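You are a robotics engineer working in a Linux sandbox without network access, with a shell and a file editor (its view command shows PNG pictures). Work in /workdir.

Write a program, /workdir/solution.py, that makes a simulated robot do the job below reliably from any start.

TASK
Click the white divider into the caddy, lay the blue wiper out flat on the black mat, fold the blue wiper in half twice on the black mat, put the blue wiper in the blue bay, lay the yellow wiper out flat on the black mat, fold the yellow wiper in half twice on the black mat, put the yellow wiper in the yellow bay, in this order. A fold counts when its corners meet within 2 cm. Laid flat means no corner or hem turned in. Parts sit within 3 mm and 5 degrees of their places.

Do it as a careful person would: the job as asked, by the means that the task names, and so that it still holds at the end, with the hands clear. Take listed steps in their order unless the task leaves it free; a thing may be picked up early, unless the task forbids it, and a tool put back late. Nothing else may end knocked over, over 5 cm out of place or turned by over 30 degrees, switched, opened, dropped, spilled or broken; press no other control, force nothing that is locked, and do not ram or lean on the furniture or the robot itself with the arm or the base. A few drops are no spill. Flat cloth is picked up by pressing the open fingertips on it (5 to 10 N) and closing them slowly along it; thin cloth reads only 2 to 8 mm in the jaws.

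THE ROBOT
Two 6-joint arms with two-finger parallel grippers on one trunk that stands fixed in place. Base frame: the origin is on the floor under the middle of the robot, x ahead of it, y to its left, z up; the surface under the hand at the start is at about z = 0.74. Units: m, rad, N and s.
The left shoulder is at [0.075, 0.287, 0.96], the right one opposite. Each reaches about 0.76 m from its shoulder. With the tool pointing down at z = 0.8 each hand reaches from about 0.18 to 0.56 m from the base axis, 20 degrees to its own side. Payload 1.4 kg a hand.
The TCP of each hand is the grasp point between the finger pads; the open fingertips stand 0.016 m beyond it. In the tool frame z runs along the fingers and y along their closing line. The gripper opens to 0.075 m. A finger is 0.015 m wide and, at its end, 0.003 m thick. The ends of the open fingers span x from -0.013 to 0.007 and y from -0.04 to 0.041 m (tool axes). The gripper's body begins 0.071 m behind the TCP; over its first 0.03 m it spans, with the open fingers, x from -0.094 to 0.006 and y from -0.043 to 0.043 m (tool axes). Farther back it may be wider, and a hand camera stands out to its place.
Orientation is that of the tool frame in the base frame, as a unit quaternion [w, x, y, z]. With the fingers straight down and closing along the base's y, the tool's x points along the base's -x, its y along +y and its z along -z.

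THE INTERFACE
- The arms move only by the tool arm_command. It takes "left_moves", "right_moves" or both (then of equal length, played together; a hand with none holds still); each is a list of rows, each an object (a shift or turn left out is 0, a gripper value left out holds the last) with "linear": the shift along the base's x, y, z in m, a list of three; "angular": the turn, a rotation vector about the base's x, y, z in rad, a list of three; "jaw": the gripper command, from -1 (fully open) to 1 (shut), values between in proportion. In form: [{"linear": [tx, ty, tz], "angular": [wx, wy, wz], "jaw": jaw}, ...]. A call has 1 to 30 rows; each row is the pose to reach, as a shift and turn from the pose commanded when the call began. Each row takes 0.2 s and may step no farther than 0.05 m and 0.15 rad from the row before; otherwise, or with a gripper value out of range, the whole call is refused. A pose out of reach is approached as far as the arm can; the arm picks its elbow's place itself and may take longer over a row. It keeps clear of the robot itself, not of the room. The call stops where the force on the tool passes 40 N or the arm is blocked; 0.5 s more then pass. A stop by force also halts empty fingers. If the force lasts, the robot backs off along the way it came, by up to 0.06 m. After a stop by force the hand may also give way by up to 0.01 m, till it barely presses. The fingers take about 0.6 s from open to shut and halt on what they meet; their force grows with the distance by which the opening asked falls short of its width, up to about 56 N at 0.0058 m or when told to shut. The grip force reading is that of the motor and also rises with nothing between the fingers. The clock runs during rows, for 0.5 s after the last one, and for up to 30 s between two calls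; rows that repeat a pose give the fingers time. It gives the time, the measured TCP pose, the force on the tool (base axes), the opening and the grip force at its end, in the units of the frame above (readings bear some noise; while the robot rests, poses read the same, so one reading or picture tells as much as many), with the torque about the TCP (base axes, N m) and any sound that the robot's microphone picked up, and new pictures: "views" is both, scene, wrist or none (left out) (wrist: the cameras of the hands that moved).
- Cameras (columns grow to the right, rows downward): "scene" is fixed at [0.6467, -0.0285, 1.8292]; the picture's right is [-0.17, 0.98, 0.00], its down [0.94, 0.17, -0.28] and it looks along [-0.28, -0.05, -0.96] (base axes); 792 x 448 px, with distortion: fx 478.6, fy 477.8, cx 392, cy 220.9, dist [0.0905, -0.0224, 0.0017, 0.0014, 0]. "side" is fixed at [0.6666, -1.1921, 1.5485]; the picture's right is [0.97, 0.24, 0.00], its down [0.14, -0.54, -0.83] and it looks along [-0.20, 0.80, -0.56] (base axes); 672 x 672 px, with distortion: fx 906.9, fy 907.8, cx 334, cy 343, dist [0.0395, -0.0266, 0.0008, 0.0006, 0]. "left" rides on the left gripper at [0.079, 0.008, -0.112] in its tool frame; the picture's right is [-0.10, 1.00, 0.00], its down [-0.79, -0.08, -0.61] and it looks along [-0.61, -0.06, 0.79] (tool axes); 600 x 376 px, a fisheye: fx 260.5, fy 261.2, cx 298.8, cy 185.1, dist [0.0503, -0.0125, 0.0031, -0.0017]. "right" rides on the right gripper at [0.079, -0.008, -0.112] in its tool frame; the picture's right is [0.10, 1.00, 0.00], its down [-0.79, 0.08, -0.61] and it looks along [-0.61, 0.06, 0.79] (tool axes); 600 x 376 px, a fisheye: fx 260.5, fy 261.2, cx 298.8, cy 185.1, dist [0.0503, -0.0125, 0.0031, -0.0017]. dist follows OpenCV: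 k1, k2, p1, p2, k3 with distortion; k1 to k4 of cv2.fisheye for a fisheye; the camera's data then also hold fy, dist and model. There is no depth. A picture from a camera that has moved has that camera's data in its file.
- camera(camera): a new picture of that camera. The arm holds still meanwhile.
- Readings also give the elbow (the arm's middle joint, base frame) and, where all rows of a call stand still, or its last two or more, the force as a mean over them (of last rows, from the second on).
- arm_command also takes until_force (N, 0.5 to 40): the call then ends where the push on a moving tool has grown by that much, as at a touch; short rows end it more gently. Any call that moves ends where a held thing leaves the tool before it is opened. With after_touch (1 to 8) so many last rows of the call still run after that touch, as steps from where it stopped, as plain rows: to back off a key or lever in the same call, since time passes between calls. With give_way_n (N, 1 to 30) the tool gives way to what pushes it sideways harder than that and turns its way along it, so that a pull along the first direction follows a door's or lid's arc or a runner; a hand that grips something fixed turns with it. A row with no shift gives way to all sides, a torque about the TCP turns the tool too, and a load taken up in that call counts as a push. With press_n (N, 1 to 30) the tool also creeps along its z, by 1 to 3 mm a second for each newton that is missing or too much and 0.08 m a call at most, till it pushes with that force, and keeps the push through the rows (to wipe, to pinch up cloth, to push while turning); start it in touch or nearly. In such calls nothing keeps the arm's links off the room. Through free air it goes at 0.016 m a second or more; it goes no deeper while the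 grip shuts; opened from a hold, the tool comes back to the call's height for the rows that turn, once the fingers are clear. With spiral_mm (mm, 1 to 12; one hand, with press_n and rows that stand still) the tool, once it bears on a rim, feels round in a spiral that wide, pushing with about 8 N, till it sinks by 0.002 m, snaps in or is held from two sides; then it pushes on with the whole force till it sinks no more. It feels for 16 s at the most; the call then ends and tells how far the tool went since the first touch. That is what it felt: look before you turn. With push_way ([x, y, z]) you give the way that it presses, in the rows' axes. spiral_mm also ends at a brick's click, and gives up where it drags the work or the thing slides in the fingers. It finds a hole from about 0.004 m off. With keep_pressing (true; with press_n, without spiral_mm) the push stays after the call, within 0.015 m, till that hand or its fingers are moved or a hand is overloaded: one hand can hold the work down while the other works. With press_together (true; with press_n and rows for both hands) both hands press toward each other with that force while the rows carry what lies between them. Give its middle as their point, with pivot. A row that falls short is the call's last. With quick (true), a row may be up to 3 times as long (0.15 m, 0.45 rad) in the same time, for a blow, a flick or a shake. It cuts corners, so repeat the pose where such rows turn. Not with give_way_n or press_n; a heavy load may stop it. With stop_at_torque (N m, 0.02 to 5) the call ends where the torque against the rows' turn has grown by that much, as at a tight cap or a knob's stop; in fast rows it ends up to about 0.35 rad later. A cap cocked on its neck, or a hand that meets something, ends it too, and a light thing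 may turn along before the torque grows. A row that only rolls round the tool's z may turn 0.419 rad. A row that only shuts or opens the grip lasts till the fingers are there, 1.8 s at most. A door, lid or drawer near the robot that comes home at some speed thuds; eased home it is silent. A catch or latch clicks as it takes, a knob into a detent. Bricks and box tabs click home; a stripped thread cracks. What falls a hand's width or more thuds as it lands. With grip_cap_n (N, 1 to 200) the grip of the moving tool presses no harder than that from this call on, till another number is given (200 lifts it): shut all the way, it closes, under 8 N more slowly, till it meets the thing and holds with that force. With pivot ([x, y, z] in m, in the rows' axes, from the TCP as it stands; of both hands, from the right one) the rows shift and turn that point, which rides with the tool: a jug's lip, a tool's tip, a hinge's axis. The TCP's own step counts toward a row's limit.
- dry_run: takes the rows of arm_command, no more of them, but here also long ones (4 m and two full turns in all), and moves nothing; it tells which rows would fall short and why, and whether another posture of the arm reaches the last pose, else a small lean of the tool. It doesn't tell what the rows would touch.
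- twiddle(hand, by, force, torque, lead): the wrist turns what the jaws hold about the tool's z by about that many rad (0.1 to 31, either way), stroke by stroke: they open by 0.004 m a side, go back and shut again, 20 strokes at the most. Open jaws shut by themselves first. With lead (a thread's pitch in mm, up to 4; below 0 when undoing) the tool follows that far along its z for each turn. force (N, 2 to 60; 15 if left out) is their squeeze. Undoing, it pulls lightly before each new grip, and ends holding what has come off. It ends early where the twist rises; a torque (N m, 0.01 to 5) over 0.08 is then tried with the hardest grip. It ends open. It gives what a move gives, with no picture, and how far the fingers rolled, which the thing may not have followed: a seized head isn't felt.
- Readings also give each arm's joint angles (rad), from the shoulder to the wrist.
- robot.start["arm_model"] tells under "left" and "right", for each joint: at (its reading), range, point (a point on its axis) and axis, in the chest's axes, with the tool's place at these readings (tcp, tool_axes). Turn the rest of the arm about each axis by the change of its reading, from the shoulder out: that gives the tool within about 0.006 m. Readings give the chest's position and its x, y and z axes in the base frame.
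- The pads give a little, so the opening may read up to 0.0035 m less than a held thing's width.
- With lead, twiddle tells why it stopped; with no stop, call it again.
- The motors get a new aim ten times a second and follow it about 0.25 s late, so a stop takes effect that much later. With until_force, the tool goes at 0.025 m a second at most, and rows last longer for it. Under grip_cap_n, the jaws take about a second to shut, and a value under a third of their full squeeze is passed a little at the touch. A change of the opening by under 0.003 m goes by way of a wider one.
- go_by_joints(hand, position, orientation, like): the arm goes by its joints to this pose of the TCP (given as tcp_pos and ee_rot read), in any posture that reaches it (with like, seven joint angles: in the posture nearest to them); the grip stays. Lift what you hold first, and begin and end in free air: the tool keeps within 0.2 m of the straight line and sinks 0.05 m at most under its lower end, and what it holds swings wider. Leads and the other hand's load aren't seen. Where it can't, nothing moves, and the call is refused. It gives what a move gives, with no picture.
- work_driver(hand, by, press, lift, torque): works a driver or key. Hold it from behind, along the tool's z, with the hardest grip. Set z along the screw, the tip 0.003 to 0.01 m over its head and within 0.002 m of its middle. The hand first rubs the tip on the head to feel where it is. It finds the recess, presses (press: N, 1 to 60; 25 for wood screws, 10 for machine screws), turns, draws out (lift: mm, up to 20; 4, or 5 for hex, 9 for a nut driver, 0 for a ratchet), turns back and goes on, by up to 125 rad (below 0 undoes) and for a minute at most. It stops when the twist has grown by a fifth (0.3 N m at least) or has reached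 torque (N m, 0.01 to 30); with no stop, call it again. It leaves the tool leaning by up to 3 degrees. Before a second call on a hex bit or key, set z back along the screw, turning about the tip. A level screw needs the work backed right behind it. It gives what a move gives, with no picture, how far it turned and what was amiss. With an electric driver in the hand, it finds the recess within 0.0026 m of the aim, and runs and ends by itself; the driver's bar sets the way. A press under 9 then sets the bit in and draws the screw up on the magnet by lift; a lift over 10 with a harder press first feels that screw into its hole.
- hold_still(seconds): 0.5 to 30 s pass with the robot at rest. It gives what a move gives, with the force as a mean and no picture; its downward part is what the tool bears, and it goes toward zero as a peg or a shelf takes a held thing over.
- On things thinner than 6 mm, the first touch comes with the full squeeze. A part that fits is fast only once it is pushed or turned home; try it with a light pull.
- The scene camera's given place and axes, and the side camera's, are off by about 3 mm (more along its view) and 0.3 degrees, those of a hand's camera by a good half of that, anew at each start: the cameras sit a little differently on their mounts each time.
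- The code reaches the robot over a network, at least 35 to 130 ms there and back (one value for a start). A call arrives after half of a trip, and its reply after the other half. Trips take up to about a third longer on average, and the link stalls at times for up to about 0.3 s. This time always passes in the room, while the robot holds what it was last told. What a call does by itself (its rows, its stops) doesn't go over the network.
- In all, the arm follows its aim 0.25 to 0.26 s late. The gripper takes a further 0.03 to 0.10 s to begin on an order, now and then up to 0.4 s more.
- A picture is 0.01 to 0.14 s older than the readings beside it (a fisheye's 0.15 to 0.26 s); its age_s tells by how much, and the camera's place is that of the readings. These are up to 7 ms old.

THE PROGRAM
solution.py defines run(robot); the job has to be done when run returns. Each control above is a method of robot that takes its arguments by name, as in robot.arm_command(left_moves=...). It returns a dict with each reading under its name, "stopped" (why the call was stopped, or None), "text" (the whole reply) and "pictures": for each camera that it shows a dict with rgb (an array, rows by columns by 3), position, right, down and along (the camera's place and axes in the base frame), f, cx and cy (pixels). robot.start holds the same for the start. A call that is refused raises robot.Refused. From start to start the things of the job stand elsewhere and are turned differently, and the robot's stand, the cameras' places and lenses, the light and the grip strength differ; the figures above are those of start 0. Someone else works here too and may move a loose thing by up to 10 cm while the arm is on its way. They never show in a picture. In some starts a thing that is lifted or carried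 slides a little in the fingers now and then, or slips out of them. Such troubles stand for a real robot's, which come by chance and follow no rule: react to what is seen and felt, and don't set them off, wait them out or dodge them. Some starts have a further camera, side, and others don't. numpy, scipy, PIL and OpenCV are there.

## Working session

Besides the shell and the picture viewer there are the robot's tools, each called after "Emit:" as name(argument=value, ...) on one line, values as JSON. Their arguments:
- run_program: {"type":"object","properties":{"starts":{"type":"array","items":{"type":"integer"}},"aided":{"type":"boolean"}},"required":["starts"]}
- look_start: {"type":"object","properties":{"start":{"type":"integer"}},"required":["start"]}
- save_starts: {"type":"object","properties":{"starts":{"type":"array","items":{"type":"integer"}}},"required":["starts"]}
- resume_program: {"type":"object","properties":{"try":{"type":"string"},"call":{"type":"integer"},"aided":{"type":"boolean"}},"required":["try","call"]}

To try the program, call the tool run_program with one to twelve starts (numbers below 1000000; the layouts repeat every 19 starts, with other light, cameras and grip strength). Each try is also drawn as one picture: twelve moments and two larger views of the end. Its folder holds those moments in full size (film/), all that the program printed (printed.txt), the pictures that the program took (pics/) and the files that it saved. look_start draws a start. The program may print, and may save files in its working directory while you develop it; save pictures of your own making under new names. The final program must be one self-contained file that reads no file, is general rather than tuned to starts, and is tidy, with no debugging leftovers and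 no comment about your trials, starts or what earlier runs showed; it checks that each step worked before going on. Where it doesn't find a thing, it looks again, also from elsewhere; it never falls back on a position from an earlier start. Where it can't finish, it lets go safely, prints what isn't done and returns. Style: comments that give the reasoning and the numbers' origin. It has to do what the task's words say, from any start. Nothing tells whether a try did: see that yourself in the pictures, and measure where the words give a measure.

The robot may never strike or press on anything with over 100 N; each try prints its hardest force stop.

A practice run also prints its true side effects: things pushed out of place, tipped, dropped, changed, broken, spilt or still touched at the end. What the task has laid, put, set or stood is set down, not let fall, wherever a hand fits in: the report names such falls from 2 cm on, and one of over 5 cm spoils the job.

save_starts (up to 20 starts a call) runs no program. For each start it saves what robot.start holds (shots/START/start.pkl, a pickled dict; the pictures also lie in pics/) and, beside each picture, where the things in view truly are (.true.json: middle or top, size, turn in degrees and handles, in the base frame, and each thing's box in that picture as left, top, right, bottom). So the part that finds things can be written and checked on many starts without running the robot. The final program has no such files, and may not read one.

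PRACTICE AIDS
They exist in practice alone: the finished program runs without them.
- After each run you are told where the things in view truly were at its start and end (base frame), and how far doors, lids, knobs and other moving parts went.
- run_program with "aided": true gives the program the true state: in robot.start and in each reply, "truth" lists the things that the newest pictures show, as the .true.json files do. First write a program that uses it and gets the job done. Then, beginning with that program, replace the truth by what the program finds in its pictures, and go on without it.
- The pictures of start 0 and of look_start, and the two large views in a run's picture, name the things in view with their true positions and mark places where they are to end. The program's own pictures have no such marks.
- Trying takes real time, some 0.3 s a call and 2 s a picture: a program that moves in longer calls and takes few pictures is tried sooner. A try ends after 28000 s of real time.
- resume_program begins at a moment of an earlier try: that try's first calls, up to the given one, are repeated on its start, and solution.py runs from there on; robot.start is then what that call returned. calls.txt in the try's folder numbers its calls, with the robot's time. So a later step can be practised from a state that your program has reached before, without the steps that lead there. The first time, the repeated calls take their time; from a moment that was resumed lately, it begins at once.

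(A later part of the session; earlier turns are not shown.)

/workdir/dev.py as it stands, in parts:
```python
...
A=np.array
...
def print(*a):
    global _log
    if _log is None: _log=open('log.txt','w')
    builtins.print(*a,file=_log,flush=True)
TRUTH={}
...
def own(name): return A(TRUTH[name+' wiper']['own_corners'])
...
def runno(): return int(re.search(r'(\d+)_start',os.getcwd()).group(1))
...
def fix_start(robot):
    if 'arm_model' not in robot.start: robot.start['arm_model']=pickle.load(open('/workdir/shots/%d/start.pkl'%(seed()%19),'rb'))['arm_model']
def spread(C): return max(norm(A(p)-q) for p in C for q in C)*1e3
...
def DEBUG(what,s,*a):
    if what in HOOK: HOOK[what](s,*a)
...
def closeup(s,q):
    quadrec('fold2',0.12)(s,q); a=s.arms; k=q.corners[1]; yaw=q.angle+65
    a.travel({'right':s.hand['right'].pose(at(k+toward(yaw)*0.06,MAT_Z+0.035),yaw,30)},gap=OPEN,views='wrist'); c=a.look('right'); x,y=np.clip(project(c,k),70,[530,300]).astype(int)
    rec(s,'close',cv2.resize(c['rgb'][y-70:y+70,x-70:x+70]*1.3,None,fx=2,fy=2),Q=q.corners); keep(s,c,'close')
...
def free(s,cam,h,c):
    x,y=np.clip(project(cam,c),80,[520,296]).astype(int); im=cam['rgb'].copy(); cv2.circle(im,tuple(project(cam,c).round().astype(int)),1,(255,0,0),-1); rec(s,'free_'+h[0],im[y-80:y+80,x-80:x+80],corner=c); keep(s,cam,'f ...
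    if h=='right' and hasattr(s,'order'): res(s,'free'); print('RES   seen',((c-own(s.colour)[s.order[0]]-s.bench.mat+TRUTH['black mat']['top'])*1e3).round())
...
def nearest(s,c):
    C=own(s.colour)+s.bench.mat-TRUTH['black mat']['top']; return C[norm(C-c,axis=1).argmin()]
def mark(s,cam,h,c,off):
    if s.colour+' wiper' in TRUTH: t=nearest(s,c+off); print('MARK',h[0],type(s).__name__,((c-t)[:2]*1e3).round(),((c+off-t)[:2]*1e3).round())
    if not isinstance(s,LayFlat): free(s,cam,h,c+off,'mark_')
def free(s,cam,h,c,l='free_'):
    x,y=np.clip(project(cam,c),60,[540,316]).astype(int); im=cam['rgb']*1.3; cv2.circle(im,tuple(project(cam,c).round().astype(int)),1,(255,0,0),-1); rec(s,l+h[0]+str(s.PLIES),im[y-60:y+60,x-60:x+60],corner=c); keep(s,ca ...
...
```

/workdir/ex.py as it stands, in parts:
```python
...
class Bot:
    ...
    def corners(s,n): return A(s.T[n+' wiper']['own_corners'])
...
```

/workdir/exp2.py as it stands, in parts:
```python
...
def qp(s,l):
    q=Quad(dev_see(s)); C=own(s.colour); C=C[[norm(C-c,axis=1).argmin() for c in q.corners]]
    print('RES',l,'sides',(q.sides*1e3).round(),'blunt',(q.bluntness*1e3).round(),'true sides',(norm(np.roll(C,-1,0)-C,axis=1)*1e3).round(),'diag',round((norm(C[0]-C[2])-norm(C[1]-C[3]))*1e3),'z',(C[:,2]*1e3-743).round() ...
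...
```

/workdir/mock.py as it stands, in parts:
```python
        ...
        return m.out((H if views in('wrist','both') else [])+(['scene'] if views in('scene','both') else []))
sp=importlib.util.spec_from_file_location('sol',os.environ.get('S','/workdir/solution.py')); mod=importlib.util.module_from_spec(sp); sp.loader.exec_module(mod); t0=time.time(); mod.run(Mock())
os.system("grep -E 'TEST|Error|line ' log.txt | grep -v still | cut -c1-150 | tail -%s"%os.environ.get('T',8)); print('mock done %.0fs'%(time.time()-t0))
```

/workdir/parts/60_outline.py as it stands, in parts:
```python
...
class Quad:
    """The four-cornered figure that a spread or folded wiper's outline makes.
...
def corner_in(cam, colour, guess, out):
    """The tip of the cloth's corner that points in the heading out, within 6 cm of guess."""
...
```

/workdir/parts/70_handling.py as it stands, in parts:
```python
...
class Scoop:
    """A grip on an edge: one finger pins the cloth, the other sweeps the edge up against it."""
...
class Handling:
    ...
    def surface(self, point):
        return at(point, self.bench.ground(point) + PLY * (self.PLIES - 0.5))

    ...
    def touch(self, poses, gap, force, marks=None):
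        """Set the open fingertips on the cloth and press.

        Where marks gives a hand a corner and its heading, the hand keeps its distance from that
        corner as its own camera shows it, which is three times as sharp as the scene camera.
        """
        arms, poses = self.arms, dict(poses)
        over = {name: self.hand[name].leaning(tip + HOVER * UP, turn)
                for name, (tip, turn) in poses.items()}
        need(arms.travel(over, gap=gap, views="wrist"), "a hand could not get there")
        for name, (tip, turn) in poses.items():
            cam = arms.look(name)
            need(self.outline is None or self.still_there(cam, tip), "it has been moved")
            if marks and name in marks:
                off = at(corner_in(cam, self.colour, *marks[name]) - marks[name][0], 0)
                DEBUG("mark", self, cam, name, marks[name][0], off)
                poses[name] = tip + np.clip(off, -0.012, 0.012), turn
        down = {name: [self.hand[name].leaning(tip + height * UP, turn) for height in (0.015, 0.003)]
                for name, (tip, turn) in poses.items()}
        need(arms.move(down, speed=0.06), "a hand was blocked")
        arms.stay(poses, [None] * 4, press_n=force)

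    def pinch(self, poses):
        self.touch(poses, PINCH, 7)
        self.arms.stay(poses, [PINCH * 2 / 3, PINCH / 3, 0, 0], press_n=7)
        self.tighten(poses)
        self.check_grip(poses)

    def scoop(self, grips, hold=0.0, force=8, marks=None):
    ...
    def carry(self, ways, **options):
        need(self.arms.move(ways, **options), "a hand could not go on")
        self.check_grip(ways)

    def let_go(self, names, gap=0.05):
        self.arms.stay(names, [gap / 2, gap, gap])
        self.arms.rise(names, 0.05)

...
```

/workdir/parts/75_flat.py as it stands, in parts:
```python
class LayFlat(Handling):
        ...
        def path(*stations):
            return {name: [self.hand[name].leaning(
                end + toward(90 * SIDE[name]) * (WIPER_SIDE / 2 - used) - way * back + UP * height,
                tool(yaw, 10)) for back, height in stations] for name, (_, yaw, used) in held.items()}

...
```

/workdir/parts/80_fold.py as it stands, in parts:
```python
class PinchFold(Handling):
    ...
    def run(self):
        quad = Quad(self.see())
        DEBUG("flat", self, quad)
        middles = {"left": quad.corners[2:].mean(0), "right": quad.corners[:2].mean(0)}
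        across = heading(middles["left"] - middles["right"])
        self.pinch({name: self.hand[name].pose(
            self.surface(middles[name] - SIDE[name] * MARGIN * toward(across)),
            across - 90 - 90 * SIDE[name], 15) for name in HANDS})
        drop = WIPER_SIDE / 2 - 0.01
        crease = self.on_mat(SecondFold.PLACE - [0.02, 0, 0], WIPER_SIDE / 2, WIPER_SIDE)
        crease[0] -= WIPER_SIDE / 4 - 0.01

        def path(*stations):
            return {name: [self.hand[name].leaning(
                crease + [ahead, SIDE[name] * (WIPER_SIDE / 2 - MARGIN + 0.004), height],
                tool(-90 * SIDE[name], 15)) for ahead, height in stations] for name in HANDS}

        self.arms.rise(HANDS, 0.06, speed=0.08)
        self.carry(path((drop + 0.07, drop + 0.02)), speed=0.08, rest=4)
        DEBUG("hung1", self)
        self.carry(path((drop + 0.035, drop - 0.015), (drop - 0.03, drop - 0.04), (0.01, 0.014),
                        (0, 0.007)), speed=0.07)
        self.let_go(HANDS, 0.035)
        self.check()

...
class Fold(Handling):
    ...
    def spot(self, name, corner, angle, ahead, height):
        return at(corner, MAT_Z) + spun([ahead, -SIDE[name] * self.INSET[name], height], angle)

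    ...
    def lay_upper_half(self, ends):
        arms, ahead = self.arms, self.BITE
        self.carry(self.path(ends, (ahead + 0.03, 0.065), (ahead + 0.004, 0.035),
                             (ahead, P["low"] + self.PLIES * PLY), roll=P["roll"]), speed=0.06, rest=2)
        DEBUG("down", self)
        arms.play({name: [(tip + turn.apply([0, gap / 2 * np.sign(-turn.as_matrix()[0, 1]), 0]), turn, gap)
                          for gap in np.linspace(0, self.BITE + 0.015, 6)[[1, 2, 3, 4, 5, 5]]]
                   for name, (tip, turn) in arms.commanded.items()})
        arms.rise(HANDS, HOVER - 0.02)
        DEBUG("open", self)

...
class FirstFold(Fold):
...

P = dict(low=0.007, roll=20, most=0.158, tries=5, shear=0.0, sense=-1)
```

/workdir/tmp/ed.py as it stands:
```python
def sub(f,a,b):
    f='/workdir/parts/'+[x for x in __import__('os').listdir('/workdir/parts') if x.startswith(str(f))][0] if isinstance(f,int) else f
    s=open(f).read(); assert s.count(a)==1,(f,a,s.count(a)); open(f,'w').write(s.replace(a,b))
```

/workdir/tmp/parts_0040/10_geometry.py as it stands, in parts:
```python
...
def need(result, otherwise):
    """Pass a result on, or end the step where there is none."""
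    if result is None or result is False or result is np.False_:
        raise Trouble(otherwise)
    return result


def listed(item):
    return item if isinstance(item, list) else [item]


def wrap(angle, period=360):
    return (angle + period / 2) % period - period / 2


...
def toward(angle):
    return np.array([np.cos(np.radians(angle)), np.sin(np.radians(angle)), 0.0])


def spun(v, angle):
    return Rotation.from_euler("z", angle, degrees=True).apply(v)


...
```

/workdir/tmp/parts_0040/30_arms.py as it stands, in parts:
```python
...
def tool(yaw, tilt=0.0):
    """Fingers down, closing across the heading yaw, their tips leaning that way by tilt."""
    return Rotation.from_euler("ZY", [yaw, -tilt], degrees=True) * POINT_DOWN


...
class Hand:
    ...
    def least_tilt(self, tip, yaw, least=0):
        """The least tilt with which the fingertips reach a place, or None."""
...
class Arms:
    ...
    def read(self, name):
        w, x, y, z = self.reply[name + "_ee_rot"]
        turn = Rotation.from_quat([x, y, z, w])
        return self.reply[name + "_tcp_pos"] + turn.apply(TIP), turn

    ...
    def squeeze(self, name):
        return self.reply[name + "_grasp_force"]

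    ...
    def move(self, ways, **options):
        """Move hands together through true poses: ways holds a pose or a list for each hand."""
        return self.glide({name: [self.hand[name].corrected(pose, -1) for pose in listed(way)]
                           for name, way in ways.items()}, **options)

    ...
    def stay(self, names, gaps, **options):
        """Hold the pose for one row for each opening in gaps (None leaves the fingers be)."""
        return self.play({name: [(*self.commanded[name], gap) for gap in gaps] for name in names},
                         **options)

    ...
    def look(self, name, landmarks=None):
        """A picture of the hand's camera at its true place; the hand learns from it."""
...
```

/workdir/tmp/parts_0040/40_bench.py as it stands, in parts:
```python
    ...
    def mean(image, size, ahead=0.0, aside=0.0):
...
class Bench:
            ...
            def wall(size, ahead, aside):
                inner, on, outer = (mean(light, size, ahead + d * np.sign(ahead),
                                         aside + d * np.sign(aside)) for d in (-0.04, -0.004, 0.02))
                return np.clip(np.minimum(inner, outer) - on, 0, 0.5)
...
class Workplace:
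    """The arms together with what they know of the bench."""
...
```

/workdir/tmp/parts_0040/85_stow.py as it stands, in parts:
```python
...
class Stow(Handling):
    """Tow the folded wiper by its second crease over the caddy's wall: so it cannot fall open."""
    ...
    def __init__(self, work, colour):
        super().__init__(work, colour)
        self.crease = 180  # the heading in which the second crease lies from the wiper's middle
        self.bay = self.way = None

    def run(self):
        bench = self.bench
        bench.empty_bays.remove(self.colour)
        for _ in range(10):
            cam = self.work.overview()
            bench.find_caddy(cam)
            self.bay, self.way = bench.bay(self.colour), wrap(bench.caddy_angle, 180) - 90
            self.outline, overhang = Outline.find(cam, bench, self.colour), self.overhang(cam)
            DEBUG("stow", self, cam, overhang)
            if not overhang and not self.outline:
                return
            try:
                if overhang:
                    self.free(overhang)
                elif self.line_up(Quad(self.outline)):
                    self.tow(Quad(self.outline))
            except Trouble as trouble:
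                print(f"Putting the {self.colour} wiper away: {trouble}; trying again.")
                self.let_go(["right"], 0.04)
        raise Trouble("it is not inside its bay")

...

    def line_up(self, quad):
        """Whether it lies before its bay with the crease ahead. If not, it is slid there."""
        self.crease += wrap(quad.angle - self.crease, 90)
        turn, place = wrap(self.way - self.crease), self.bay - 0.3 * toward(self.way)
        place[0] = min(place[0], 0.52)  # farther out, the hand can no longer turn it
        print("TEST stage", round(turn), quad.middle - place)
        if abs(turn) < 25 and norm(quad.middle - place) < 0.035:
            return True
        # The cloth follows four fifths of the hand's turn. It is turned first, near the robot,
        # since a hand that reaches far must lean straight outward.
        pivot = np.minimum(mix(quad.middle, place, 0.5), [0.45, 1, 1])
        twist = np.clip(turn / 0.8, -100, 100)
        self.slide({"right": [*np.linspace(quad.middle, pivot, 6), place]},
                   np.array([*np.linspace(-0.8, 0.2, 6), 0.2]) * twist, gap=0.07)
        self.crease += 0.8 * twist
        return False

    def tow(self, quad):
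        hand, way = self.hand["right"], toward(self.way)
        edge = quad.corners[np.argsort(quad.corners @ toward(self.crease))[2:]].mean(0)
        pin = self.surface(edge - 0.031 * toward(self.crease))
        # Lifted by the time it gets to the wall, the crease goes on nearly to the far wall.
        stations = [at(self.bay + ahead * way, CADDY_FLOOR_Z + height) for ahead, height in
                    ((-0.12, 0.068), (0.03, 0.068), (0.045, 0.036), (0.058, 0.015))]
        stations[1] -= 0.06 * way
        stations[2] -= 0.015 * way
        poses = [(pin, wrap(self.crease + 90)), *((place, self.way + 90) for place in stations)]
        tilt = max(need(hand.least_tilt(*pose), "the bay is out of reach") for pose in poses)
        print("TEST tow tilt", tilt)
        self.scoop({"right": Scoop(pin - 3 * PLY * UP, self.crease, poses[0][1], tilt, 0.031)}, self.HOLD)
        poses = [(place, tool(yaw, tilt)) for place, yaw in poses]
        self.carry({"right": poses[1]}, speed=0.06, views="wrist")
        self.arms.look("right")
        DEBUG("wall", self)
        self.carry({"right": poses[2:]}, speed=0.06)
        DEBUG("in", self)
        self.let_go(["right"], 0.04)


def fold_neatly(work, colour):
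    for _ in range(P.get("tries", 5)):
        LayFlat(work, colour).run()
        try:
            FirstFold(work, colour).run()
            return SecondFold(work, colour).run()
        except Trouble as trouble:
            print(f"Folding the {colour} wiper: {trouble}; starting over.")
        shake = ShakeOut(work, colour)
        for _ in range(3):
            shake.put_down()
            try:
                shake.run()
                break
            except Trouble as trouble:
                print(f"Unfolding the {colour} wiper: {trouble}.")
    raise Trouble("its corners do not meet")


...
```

View /workdir/tmp/a.png

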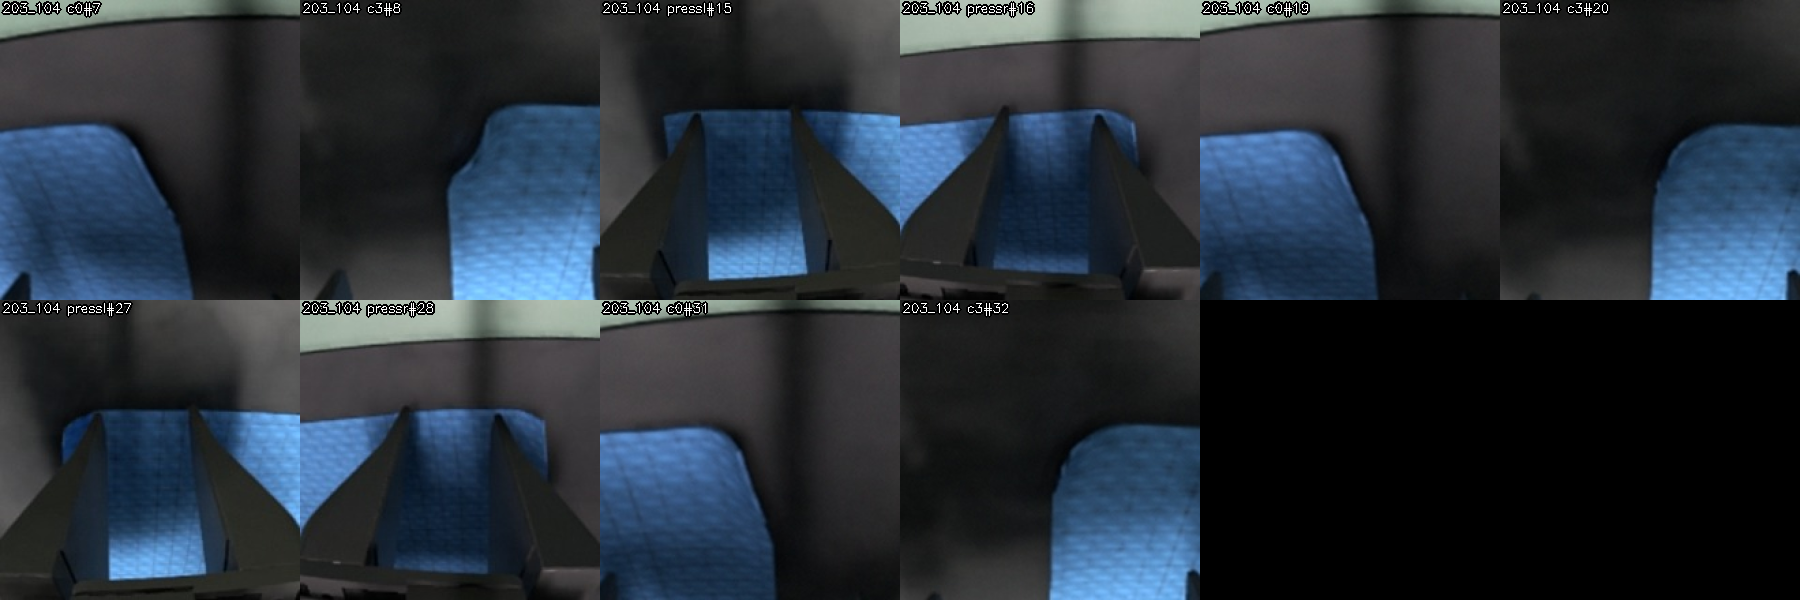

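```bash
cd /workdir; cat > solution.py <<'E'
import sys; sys.path.insert(0,'/workdir')
from exp2 import *
V={204:((0.028,0.044),0,0),205:((0.028,0.044),0.0045,0),206:((0.056,0.062),0,0)}
@guard
def run(robot):
    fix_start(robot); s=FirstFold(Workplace(robot),'blue'); a=s.arms; q=qp(s,'a'); B,hold,_=V[runno()]; B=dict(zip(HANDS,B))
    E=q.corners[[3,0]]
    s.scoop({h:Scoop(s.spot(h,q.corners[i],q.angle,B[h],PLY),q.angle+180,q.angle-90*SIDE[h],25,B[h]) for h,i in zip(HANDS,(3,0))},hold,marks={h:(q.corners[i],q.outs[i]) for h,i in zip(HANDS,(3,0))})
    print('RES held',[(round(a.gap(h)*1e3,1),a.squeeze(h)) for h in HANDS])
    a.move(s.path(E,(0.03,0.05),(0.1,0.28),(0.06,0.2),(0.03,0.02),(0.02,0.008)),speed=0.1); print('RES after',[(round(a.gap(h)*1e3,1),a.squeeze(h)) for h in HANDS])
    s.let_go(HANDS); q=qp(s,'b'); E=q.corners[[2,1]]
    s.scoop({h:Scoop(s.spot(h,q.corners[i],q.angle,-0.035,PLY),q.angle,q.angle-80*SIDE[h],25,0.04) for h,i in zip(HANDS,(2,1))})
    a.move(s.path(E,(-0.04,0.05),(-0.1,0.28),(0.0,0.28),(-0.03,0.24),(-0.2,0.12)),speed=0.1,rest=3)
    for h in HANDS:
        c=a.look(h); C=own('blue'); k=max((x for x in C if x[2]<0.8),key=lambda x:x[1]*SIDE[h]); print('RES z',h,round(k[2]*1e3-743)); free(s,c,h,k+s.bench.mat-TRUTH['black mat']['top'])
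E
```

```text
(no output)
```

Emit:
resume_program(try="202_start104", call=52, aided=true)

```text
start 104: the program ran to its end; ended at 219 s after 21 calls; force stops 0; side effects: wiper blue is still touched; picture: runs/204_start104/film.png
truly, at the start (base frame, m): white divider middle [0.377, -0.279, 0.771], turned -4.0 degrees; blue wiper middle [0.295, 0.271, 0.76], its own corners [[0.241, 0.359, 0.741], [0.261, 0.258, 0.741], [0.294, 0.175, 0.741], [0.361, 0.342, 0.743]], 31% lying open; black mat top [0.42, -0.04, 0.743], turned -90.0 degrees; blue bay top [0.306, -0.41, 0.744], turned -90.0 degrees; yellow wiper middle [0.573, 0.25, 0.757], its own corners [[0.564, 0.323, 0.741], [0.629, 0.239, 0.741], [0.614, 0.137, 0.744], [0.459, 0.299, 0.741]], 35% lying open; yellow bay top [0.494, -0.41, 0.744], turned -90.0 degrees; wiper caddy middle [0.4, -0.41, 0.758], turned -90.0 degrees
truly, at the end (base frame, m): white divider middle [0.4, -0.41, 0.775], turned -90.0 degrees; blue wiper middle [0.169, -0.064, 0.823], its own corners [[0.166, 0.089, 0.764], [0.171, -0.196, 0.756], [0.168, -0.2, 0.857], [0.225, 0.054, 0.771]], 19% lying open; black mat top [0.42, -0.04, 0.743], turned -90.0 degrees; blue bay top [0.306, -0.41, 0.744], turned -90.0 degrees; yellow wiper middle [0.573, 0.25, 0.757], its own corners [[0.564, 0.323, 0.741], [0.629, 0.239, 0.741], [0.614, 0.137, 0.744], [0.459, 0.299, 0.741]], 35% lying open; yellow bay top [0.494, -0.41, 0.744], turned -90.0 degrees; wiper caddy middle [0.4, -0.41, 0.758], turned -90.0 degrees
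```

Emit:
resume_program(try="202_start104", call=52, aided=true)

```text
start 104: the program ran to its end; ended at 216 s after 18 calls; force stops 1, the hardest at 40 N; side effects: wiper blue is still touched; picture: runs/205_start104/film.png
truly, at the start (base frame, m): white divider middle [0.377, -0.279, 0.771], turned -4.0 degrees; blue wiper middle [0.295, 0.271, 0.76], its own corners [[0.241, 0.359, 0.741], [0.261, 0.258, 0.741], [0.294, 0.175, 0.741], [0.361, 0.342, 0.743]], 31% lying open; black mat top [0.42, -0.04, 0.743], turned -90.0 degrees; blue bay top [0.306, -0.41, 0.744], turned -90.0 degrees; yellow wiper middle [0.573, 0.25, 0.757], its own corners [[0.564, 0.323, 0.741], [0.629, 0.239, 0.741], [0.614, 0.137, 0.744], [0.459, 0.299, 0.741]], 35% lying open; yellow bay top [0.494, -0.41, 0.744], turned -90.0 degrees; wiper caddy middle [0.4, -0.41, 0.758], turned -90.0 degrees
truly, at the end (base frame, m): white divider middle [0.4, -0.41, 0.775], turned -90.0 degrees; blue wiper middle [0.356, 0.054, 0.752], its own corners [[0.278, 0.099, 0.758], [0.371, 0.103, 0.749], [0.442, -0.066, 0.744], [0.352, 0.106, 0.755]], 42% lying open; black mat top [0.42, -0.04, 0.743], turned -90.0 degrees; blue bay top [0.306, -0.41, 0.744], turned -90.0 degrees; yellow wiper middle [0.573, 0.25, 0.757], its own corners [[0.564, 0.323, 0.741], [0.629, 0.239, 0.741], [0.614, 0.137, 0.744], [0.459, 0.299, 0.741]], 35% lying open; yellow bay top [0.494, -0.41, 0.744], turned -90.0 degrees; wiper caddy middle [0.4, -0.41, 0.758], turned -90.0 degrees
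EXC
```

Emit:
resume_program(try="202_start104", call=52, aided=true)

```text
start 104: the program ran to its end; ended at 177 s after 4 calls; force stops 1, the hardest at 40 N; side effects: wiper blue is still touched; picture: runs/206_start104/film.png
truly, at the start (base frame, m): white divider middle [0.377, -0.279, 0.771], turned -4.0 degrees; blue wiper middle [0.295, 0.271, 0.76], its own corners [[0.241, 0.359, 0.741], [0.261, 0.258, 0.741], [0.294, 0.175, 0.741], [0.361, 0.342, 0.743]], 31% lying open; black mat top [0.42, -0.04, 0.743], turned -90.0 degrees; blue bay top [0.306, -0.41, 0.744], turned -90.0 degrees; yellow wiper middle [0.573, 0.25, 0.757], its own corners [[0.564, 0.323, 0.741], [0.629, 0.239, 0.741], [0.614, 0.137, 0.744], [0.459, 0.299, 0.741]], 35% lying open; yellow bay top [0.494, -0.41, 0.744], turned -90.0 degrees; wiper caddy middle [0.4, -0.41, 0.758], turned -90.0 degrees
truly, at the end (base frame, m): white divider middle [0.4, -0.41, 0.775], turned -90.0 degrees; blue wiper middle [0.412, -0.052, 0.744], its own corners [[0.271, 0.096, 0.744], [0.27, -0.19, 0.744], [0.549, -0.196, 0.744], [0.552, 0.083, 0.744]], 100% lying open; black mat top [0.42, -0.04, 0.743], turned -90.0 degrees; blue bay top [0.306, -0.41, 0.744], turned -90.0 degrees; yellow wiper middle [0.573, 0.25, 0.757], its own corners [[0.564, 0.323, 0.741], [0.629, 0.239, 0.741], [0.614, 0.137, 0.744], [0.459, 0.299, 0.741]], 35% lying open; yellow bay top [0.494, -0.41, 0.744], turned -90.0 degrees; wiper caddy middle [0.4, -0.41, 0.758], turned -90.0 degrees
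EXC
```

```bash
cd /workdir; ./res 204 205 206; python3 an.py runs 204,205,206 . 150
```

```text
204_start104
RES a sides [286. 290. 288. 289.] blunt [19. 18. 22. 17.] true sides [279. 279. 281. 286.] diag -11 z [1. 1. 1. 1.] open 1.0 top 9
RES held [(2.1, 53.4), (4.6, 9.8)]
RES after [(2.1, 53.1), (1.9, 53.9)]
RES b sides [101. 290.  88. 288.] blunt [17. 18. 24. 24.] true sides [ 72. 278.  69. 277.] diag -20 z [26.  1.  1. 26.] open 0.32 top 26
RES z left 21
RES z right 13
205_start104
         ~^^^^^^^^^^^^
RES a sides [287. 290. 288. 289.] blunt [18. 18. 22. 17.] true sides [279. 279. 281. 286.] diag -11 z [1. 1. 1. 1.] open 1.0 top 9
RES held [(4.1, 0.3), (4.5, 0.4)]
RES after [(4.6, 1.4), (4.5, 0.0)]
RES b sides [265. 133. 234. 157.] blunt [30. 35. 83. 20.] true sides [252.   0. 212.  70.] diag 41 z [16.  1.  1. 12.] open 0.42 top 39
    raise Trouble(otherwise)
dev.Trouble: it is not in the fingers
206_start104
         ~^^^^^^^^^^^^
RES a sides [287. 290. 288. 289.] blunt [18. 18. 22. 17.] true sides [279. 279. 281. 286.] diag -11 z [1. 1. 1. 1.] open 1.0 top 9
    raise Trouble(otherwise)
dev.Trouble: a hand was blocked
00:47:17
00:47:17
```

View /workdir/tmp/a.png

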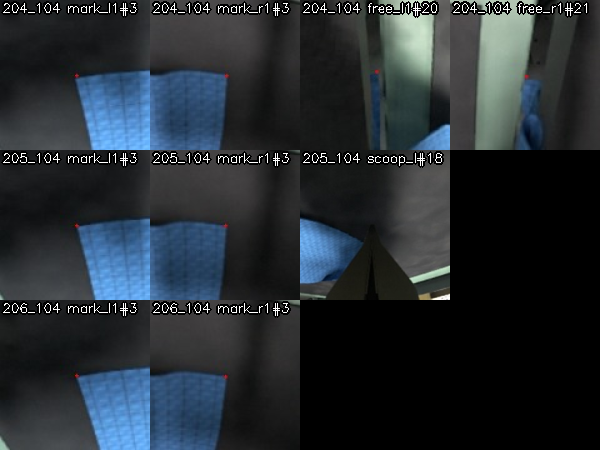

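```bash
cd /workdir; grep -h -B3 '>>.*stop' runs/20[56]*/log.txt | cut -c1-190 | grep -v 'REC\|MARK'; python3 - <<'E'
import sys; sys.path.insert(0,'/workdir/tmp')
from ed import sub
sub(70,'for height in (0.015, 0.003)]','for height in (0.02, 0.008)]')
sub(70,'''        arms.stay(poses, [None] * 4, press_n=force)''','''        arms.stay(poses, [None] * 6, press_n=force)''')
f='/workdir/solution.py'
sub(f,'V={204:((0.028,0.044),0,0),205:((0.028,0.044),0.0045,0),206:((0.056,0.062),0,0)}','V={207:((0.028,0.044),0,0),208:((0.028,0.044),0.003,0),209:((0.056,0.062),0,0)}')
sub(f,'(0.03,0.05),(0.1,0.28),(0.06,0.2),(0.03,0.02),(0.02,0.008)),speed=0.1','(0.05,0.05),(0.06,0.1),(0.04,0.05),(0.02,0.008)),speed=0.03')
sub(f,'(-0.04,0.05),(-0.1,0.28),(0.0,0.28),(-0.03,0.24),(-0.2,0.12))','(-0.04,0.05),(-0.1,0.29),(0.03,0.29),(0.03,0.291),(0.03,0.29),(0.0,0.26),(-0.06,0.225),(-0.2,0.11))')
E
```

```text
#4 scoop/touch/glide t177(+2.4) | l [0.2731, 0.085, 0.7673] F[-0.6, 0.1, 1.3] gap 40.1 g0 | r [0.2831, -0.1846, 0.7551] F[-0.3, -6.2, 27.6] gap 55.7 g0
#5 scoop/touch/stay t178(+1.3) | l [0.2722, 0.0845, 0.7644] F[-1.05, 2.43, 9.89] gap 40.1 g0 | r [0.2847, -0.1838, 0.7568] F[1.27, -2.78, 12.55] gap 55.7 g0
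#6 scoop t180(+1.9) | l [0.2859, 0.0809, 0.765] F[-0.4, 0.3, 3.1] gap 4.1 g0 | r [0.3012, -0.1802, 0.7578] F[-0.2, 0.3, 3.3] gap 4.5 g0
      >> stopped in row 6 (right hand): the held thing left the tool; the commanded pose is now the measured one
RES held [(4.1, 0.3), (4.5, 0.4)]
#7 glide t187(+6.6) | l [0.2975, 0.0863, 0.8007] F[0.7, -0.4, 1.9] gap 4.1 g0 | r [0.301, -0.1819, 0.7867] F[0.4, 0.3, 0.8] gap 4.5 g0
#8 glide t188(+1.2) | l [0.2867, 0.0856, 0.7723] F[-0.3, 0.3, 0.2] gap 4.6 g1 | r [0.2885, -0.1829, 0.7582] F[-0.7, -1.5, 0.6] gap 4.5 g0
      >> stopped in row 2 (right hand): the force on the tool passed its limit at 40 N (the readings are from after the stop); the commanded pose is now the measured one
--
#4 scoop/touch/glide t177(+2.4) | l [0.2878, 0.0856, 0.7712] F[-0.2, 0.1, -0.8] gap 67.9 g0 | r [0.2948, -0.185, 0.7577] F[-1.8, -0.2, 0.9] gap 73.8 g0
      >> stopped in row 8 (right hand): the force on the tool passed its limit at 40 N (the readings are from after the stop); the commanded pose is now the measured one
```

Emit:
resume_program(try="202_start104", call=52, aided=true)

```text
start 104: the program ran to its end; ended at 222 s after 20 calls; force stops 0; side effects: wiper blue is still touched; picture: runs/207_start104/film.png
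truly, at the start (base frame, m): white divider middle [0.377, -0.279, 0.771], turned -4.0 degrees; blue wiper middle [0.295, 0.271, 0.76], its own corners [[0.241, 0.359, 0.741], [0.261, 0.258, 0.741], [0.294, 0.175, 0.741], [0.361, 0.342, 0.743]], 31% lying open; black mat top [0.42, -0.04, 0.743], turned -90.0 degrees; blue bay top [0.306, -0.41, 0.744], turned -90.0 degrees; yellow wiper middle [0.573, 0.25, 0.757], its own corners [[0.564, 0.323, 0.741], [0.629, 0.239, 0.741], [0.614, 0.137, 0.744], [0.459, 0.299, 0.741]], 35% lying open; yellow bay top [0.494, -0.41, 0.744], turned -90.0 degrees; wiper caddy middle [0.4, -0.41, 0.758], turned -90.0 degrees
truly, at the end (base frame, m): white divider middle [0.4, -0.41, 0.775], turned -90.0 degrees; blue wiper middle [0.402, -0.053, 0.775], its own corners [[0.533, 0.085, 0.75], [0.509, -0.194, 0.758], [0.314, -0.191, 0.841], [0.333, 0.088, 0.843]], 72% lying open; black mat top [0.42, -0.04, 0.743], turned -90.0 degrees; blue bay top [0.306, -0.41, 0.744], turned -90.0 degrees; yellow wiper middle [0.573, 0.25, 0.757], its own corners [[0.564, 0.323, 0.741], [0.629, 0.239, 0.741], [0.614, 0.137, 0.744], [0.459, 0.299, 0.741]], 35% lying open; yellow bay top [0.494, -0.41, 0.744], turned -90.0 degrees; wiper caddy middle [0.4, -0.41, 0.758], turned -90.0 degrees
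```

Emit:
resume_program(try="202_start104", call=52, aided=true)

```text
start 104: the program ran to its end; ended at 221 s after 20 calls; force stops 0; side effects: wiper blue is still touched; picture: runs/208_start104/film.png
truly, at the start (base frame, m): white divider middle [0.377, -0.279, 0.771], turned -4.0 degrees; blue wiper middle [0.295, 0.271, 0.76], its own corners [[0.241, 0.359, 0.741], [0.261, 0.258, 0.741], [0.294, 0.175, 0.741], [0.361, 0.342, 0.743]], 31% lying open; black mat top [0.42, -0.04, 0.743], turned -90.0 degrees; blue bay top [0.306, -0.41, 0.744], turned -90.0 degrees; yellow wiper middle [0.573, 0.25, 0.757], its own corners [[0.564, 0.323, 0.741], [0.629, 0.239, 0.741], [0.614, 0.137, 0.744], [0.459, 0.299, 0.741]], 35% lying open; yellow bay top [0.494, -0.41, 0.744], turned -90.0 degrees; wiper caddy middle [0.4, -0.41, 0.758], turned -90.0 degrees
truly, at the end (base frame, m): white divider middle [0.4, -0.41, 0.775], turned -90.0 degrees; blue wiper middle [0.404, -0.051, 0.775], its own corners [[0.529, 0.091, 0.747], [0.518, -0.191, 0.757], [0.321, -0.192, 0.841], [0.331, 0.085, 0.845]], 74% lying open; black mat top [0.42, -0.04, 0.743], turned -90.0 degrees; blue bay top [0.306, -0.41, 0.744], turned -90.0 degrees; yellow wiper middle [0.573, 0.25, 0.757], its own corners [[0.564, 0.323, 0.741], [0.629, 0.239, 0.741], [0.614, 0.137, 0.744], [0.459, 0.299, 0.741]], 35% lying open; yellow bay top [0.494, -0.41, 0.744], turned -90.0 degrees; wiper caddy middle [0.4, -0.41, 0.758], turned -90.0 degrees
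```

Emit:
resume_program(try="202_start104", call=52, aided=true)

```text
start 104: the program ran to its end; ended at 223 s after 21 calls; force stops 0; side effects: wiper blue is still touched; picture: runs/209_start104/film.png
truly, at the start (base frame, m): white divider middle [0.377, -0.279, 0.771], turned -4.0 degrees; blue wiper middle [0.295, 0.271, 0.76], its own corners [[0.241, 0.359, 0.741], [0.261, 0.258, 0.741], [0.294, 0.175, 0.741], [0.361, 0.342, 0.743]], 31% lying open; black mat top [0.42, -0.04, 0.743], turned -90.0 degrees; blue bay top [0.306, -0.41, 0.744], turned -90.0 degrees; yellow wiper middle [0.573, 0.25, 0.757], its own corners [[0.564, 0.323, 0.741], [0.629, 0.239, 0.741], [0.614, 0.137, 0.744], [0.459, 0.299, 0.741]], 35% lying open; yellow bay top [0.494, -0.41, 0.744], turned -90.0 degrees; wiper caddy middle [0.4, -0.41, 0.758], turned -90.0 degrees
truly, at the end (base frame, m): white divider middle [0.4, -0.41, 0.775], turned -90.0 degrees; blue wiper middle [0.392, -0.049, 0.775], its own corners [[0.518, 0.087, 0.756], [0.501, -0.196, 0.756], [0.305, -0.186, 0.842], [0.326, 0.089, 0.843]], 71% lying open; black mat top [0.42, -0.04, 0.743], turned -90.0 degrees; blue bay top [0.306, -0.41, 0.744], turned -90.0 degrees; yellow wiper middle [0.573, 0.25, 0.757], its own corners [[0.564, 0.323, 0.741], [0.629, 0.239, 0.741], [0.614, 0.137, 0.744], [0.459, 0.299, 0.741]], 35% lying open; yellow bay top [0.494, -0.41, 0.744], turned -90.0 degrees; wiper caddy middle [0.4, -0.41, 0.758], turned -90.0 degrees
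```

```bash
cd /workdir; ./res 207 208 209 | grep -v 'RES a'; python3 an.py runs 207,208,209 free 150
```

```text
207_start104
RES held [(2.0, 52.8), (2.3, 53.6)]
RES b sides [270. 292. 274. 287.] blunt [17. 17. 24. 14.] true sides [259. 282. 274. 280.] diag -15 z [2. 1. 1. 8.] open 0.94 top 15
RES z left 7
RES z right 15
208_start104
RES held [(3.3, 0.6), (3.1, 2.4)]
RES b sides [262. 291. 282. 286.] blunt [19. 19. 22. 16.] true sides [257. 282. 277. 278.] diag -17 z [2. 1. 1. 8.] open 0.97 top 15
RES z left 4
RES z right 14
209_start104
RES held [(2.7, 8.9), (3.9, 7.2)]
RES b sides [244. 291. 277. 286.] blunt [15. 20. 24. 15.] true sides [240. 280. 269. 279.] diag -20 z [1. 1. 1. 1.] open 0.9 top 15
RES z left 13
RES z right 13
00:53:02
00:53:02
```

View /workdir/tmp/a.png

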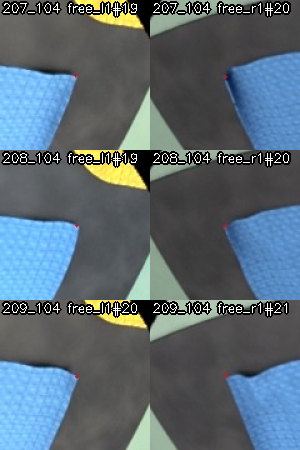

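```bash
cd /workdir; python3 - <<'E'
import sys; sys.path.insert(0,'/workdir/tmp')
from ed import sub
sub(70,'''                off = at(corner_in(cam, self.colour, *marks[name]) - marks[name][0], 0)
                DEBUG("mark", self, cam, name, marks[name][0], off)
                poses[name] = tip + np.clip(off, -0.012, 0.012), turn''','''                offs = [at(corner_in(cam, self.colour, corner, out) - corner, 0)
                        for corner, out in listed(marks[name])]
                DEBUG("mark", self, cam, name, listed(marks[name]), offs)
                poses[name] = tip + np.clip(offs, -0.012, 0.012).mean(0), turn''')
sub(80,'''            across - 90 - 90 * SIDE[name], 15) for name in HANDS})''','''            across - 90 - 90 * SIDE[name], 15) for name in HANDS},
            {name: [(quad.corners[i], quad.outs[i]) for i in ends] for name, ends in zip(HANDS, ((2, 3), (0, 1)))})''')
sub(70,'''    def pinch(self, poses):
        self.touch(poses, PINCH, 7)''','''    def pinch(self, poses, marks=None):
        self.touch(poses, PINCH, 7, marks)''')
sub(80,'''        self.carry(path((drop + 0.07, drop + 0.02)), speed=0.08, rest=4)''','''        self.carry(path((drop - 0.03, drop + 0.025), (drop + 0.12, drop + 0.02)), speed=0.08, rest=4)''')
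sub(80,'''(drop + 0.035, drop - 0.015), (drop - 0.03, drop - 0.04), (0.01, 0.014),''','''(drop + 0.04, drop - 0.012), (drop - 0.02, drop - 0.04), (0.02, 0.014),''')
sub(80,'np.linspace(0, self.BITE + 0.015, 6)','np.linspace(0, self.BITE, 6)')
sub(80,'sense=-1','sense=1')
sub('/workdir/dev.py','''def mark(s,cam,h,c,off):
    if s.colour+' wiper' in TRUTH: t=nearest(s,c+off); print('MARK',h[0],type(s).__name__,((c-t)[:2]*1e3).round(),((c+off-t)[:2]*1e3).round())
    if not isinstance(s,LayFlat): free(s,cam,h,c+off,'mark_')''','''def mark(s,cam,h,M,offs):
  for (c,_),off in zip(M,offs):
    if s.colour+' wiper' in TRUTH: t=nearest(s,c+off); print('MARK',h[0],type(s).__name__,((c-t)[:2]*1e3).round(),((c+off-t)[:2]*1e3).round())
    if not isinstance(s,LayFlat): free(s,cam,h,c+off,'mark_')''')
sub('/workdir/dev.py',"k=q.corners[1]; yaw=q.angle+65","k=q.corners[0]; yaw=q.angle+45")
s=open('/workdir/parts/85_stow.py').read()
a=s.index('    def line_up(self, quad):'); b=s.index('def fold_neatly')
s=s[:a]+'''    def tow(self, quad):
        hand, way = self.hand["right"], toward(self.way)
        self.crease += wrap(quad.angle - self.crease, 90)
        edge = quad.corners[np.argsort(quad.corners @ toward(self.crease))[2:]].mean(0)
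        pin = self.surface(edge - P["sbite"] * toward(self.crease) + P["aside"] * toward(self.crease - 90))
        bay = self.bay + P["aside"] * toward(self.way - 90)
        # It swings round behind the hand like a trailer, on a curve that leaves along the
        # crease's heading and ends square to the wall.
        gate = bay - 0.17 * way
        knots = np.array([pin, pin + 0.06 * toward((self.crease + self.way) / 2 - 20), gate - 0.05 * way, gate])
        poses = [(at(np.array([(1 - t) ** 3, 3 * t * (1 - t) ** 2, 3 * t * t * (1 - t), t ** 3]) @ knots,
                     MAT_Z + P["towz"]), mix(self.crease, self.way, min(1.3 * t, 1)) + 90) for t in np.linspace(0, 1, 8)]
        # Lifted by the time it gets to the wall, the crease goes on nearly to the far wall.
        poses += [(at(bay + ahead * way, CADDY_FLOOR_Z + height), self.way + 90) for ahead, height in
                  ((-0.11, P["over"]), (-0.03, P["over"]), (0.03, 0.04), (P["end"], 0.018))]
        tilt = max(need(hand.least_tilt(*pose), "the bay is out of reach") for pose in poses)
        print("TEST tow tilt", tilt)
        self.scoop({"right": Scoop(pin - 3 * PLY * UP, self.crease, poses[0][1], tilt, P["sbite"])}, self.HOLD)
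        poses = [(place, tool(yaw, tilt)) for place, yaw in poses]
        self.carry({"right": poses[:-3]}, speed=0.06, views="wrist")
        self.crease = self.way
        self.arms.look("right")
        DEBUG("wall", self)
        self.carry({"right": poses[-3:]}, speed=0.06, rest=2)
        DEBUG("in", self)
        self.let_go(["right"], 0.03)


'''+s[b:]
s=s.replace('''                elif self.line_up(Quad(self.outline)):''','''                else:''').replace('self.crease = 180 ','self.crease = 0 ')
open('/workdir/parts/85_stow.py','w').write(s)
sub(80,'sense=1)','sense=1, sbite=0.031, aside=0.0, towz=0.03, over=0.06, end=0.065)')
E
cat >> dev.py <<'E'
def stow_bed(robot,col='blue',**kw):
    fix_start(robot); P.update(kw); s=Stow(Workplace(robot),col)
    if col=='yellow': s.bench.empty_bays.remove('blue')
    s.run()
    for r in map(json.loads,open('rec.jsonl')):
        C=A(r['C']); C=spun(C-at(C[0],0.743),0 if r['l'].startswith('scoop') or r['i']==1 else 90); print('RES %-8s'%r['l'],' | '.join('%4d %4d %3d'%tuple(c) for c in C*1e3),'= %.0f top %.0f'%(spread(C),r['top']*1e3-743))
E
cat > solution.py <<'E'
import sys; sys.path.insert(0,'/workdir')
from dev import *
@guard
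def run(robot): stow_bed(robot)
E
tail -n1 runs/202*/calls.txt runs/194*/calls.txt
```

```text
==> runs/202_start104/calls.txt <==
107 302.3 s arm_command

==> runs/194_start2/calls.txt <==
122 362.6 s arm_command
```

Emit:
resume_program(try="202_start104", call=106, aided=true)

```text
start 104: the program ran to its end; ended at 343 s after 16 calls; force stops 0; side effects: none; picture: runs/210_start104/film.png
truly, at the start (base frame, m): white divider middle [0.377, -0.279, 0.771], turned -4.0 degrees; blue wiper middle [0.295, 0.271, 0.76], its own corners [[0.241, 0.359, 0.741], [0.261, 0.258, 0.741], [0.294, 0.175, 0.741], [0.361, 0.342, 0.743]], 31% lying open; black mat top [0.42, -0.04, 0.743], turned -90.0 degrees; blue bay top [0.306, -0.41, 0.744], turned -90.0 degrees; yellow wiper middle [0.573, 0.25, 0.757], its own corners [[0.564, 0.323, 0.741], [0.629, 0.239, 0.741], [0.614, 0.137, 0.744], [0.459, 0.299, 0.741]], 35% lying open; yellow bay top [0.494, -0.41, 0.744], turned -90.0 degrees; wiper caddy middle [0.4, -0.41, 0.758], turned -90.0 degrees
truly, at the end (base frame, m): white divider middle [0.4, -0.41, 0.775], turned -90.0 degrees; blue wiper middle [0.3, -0.416, 0.749], its own corners [[0.222, -0.372, 0.752], [0.239, -0.333, 0.748], [0.239, -0.338, 0.75], [0.254, -0.356, 0.756]], 27% lying open; black mat top [0.42, -0.04, 0.743], turned -90.0 degrees; blue bay top [0.306, -0.41, 0.744], turned -90.0 degrees; yellow wiper middle [0.573, 0.25, 0.757], its own corners [[0.564, 0.323, 0.741], [0.629, 0.239, 0.741], [0.614, 0.137, 0.744], [0.459, 0.299, 0.741]], 35% lying open; yellow bay top [0.494, -0.41, 0.744], turned -90.0 degrees; wiper caddy middle [0.4, -0.41, 0.758], turned -90.0 degrees; folded blue t-shirt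 middle [0.402, 0.851, 0.769], turned -89.0 degrees; folded blue t-shirt middle [0.41, 0.842, 0.749], turned -91.0 degrees
```

```bash
cd /workdir; ./res 210; python3 an.py runs 210 . 300
```

```text
210_start104
RES stow        0    0   5 |  -20    5   2 |  -24    8   3 |  -13   29  10 = 33 top 21
RES scoop_r     0    0   9 |  -23    7   2 |  -27    9   2 |  -16   31  13 = 35 top 32
RES wall        0    0  10 |  -27   13   2 |  -32   16   2 |  -18   34  12 = 39 top 83
RES in          0    0   7 |  -38   15   5 |  -33   16   7 |  -16   32  13 = 42 top 37
RES stow        0    0   9 |  -38   16   5 |  -33   16   7 |  -16   32  13 = 43 top 23
00:58:07
00:58:07
```

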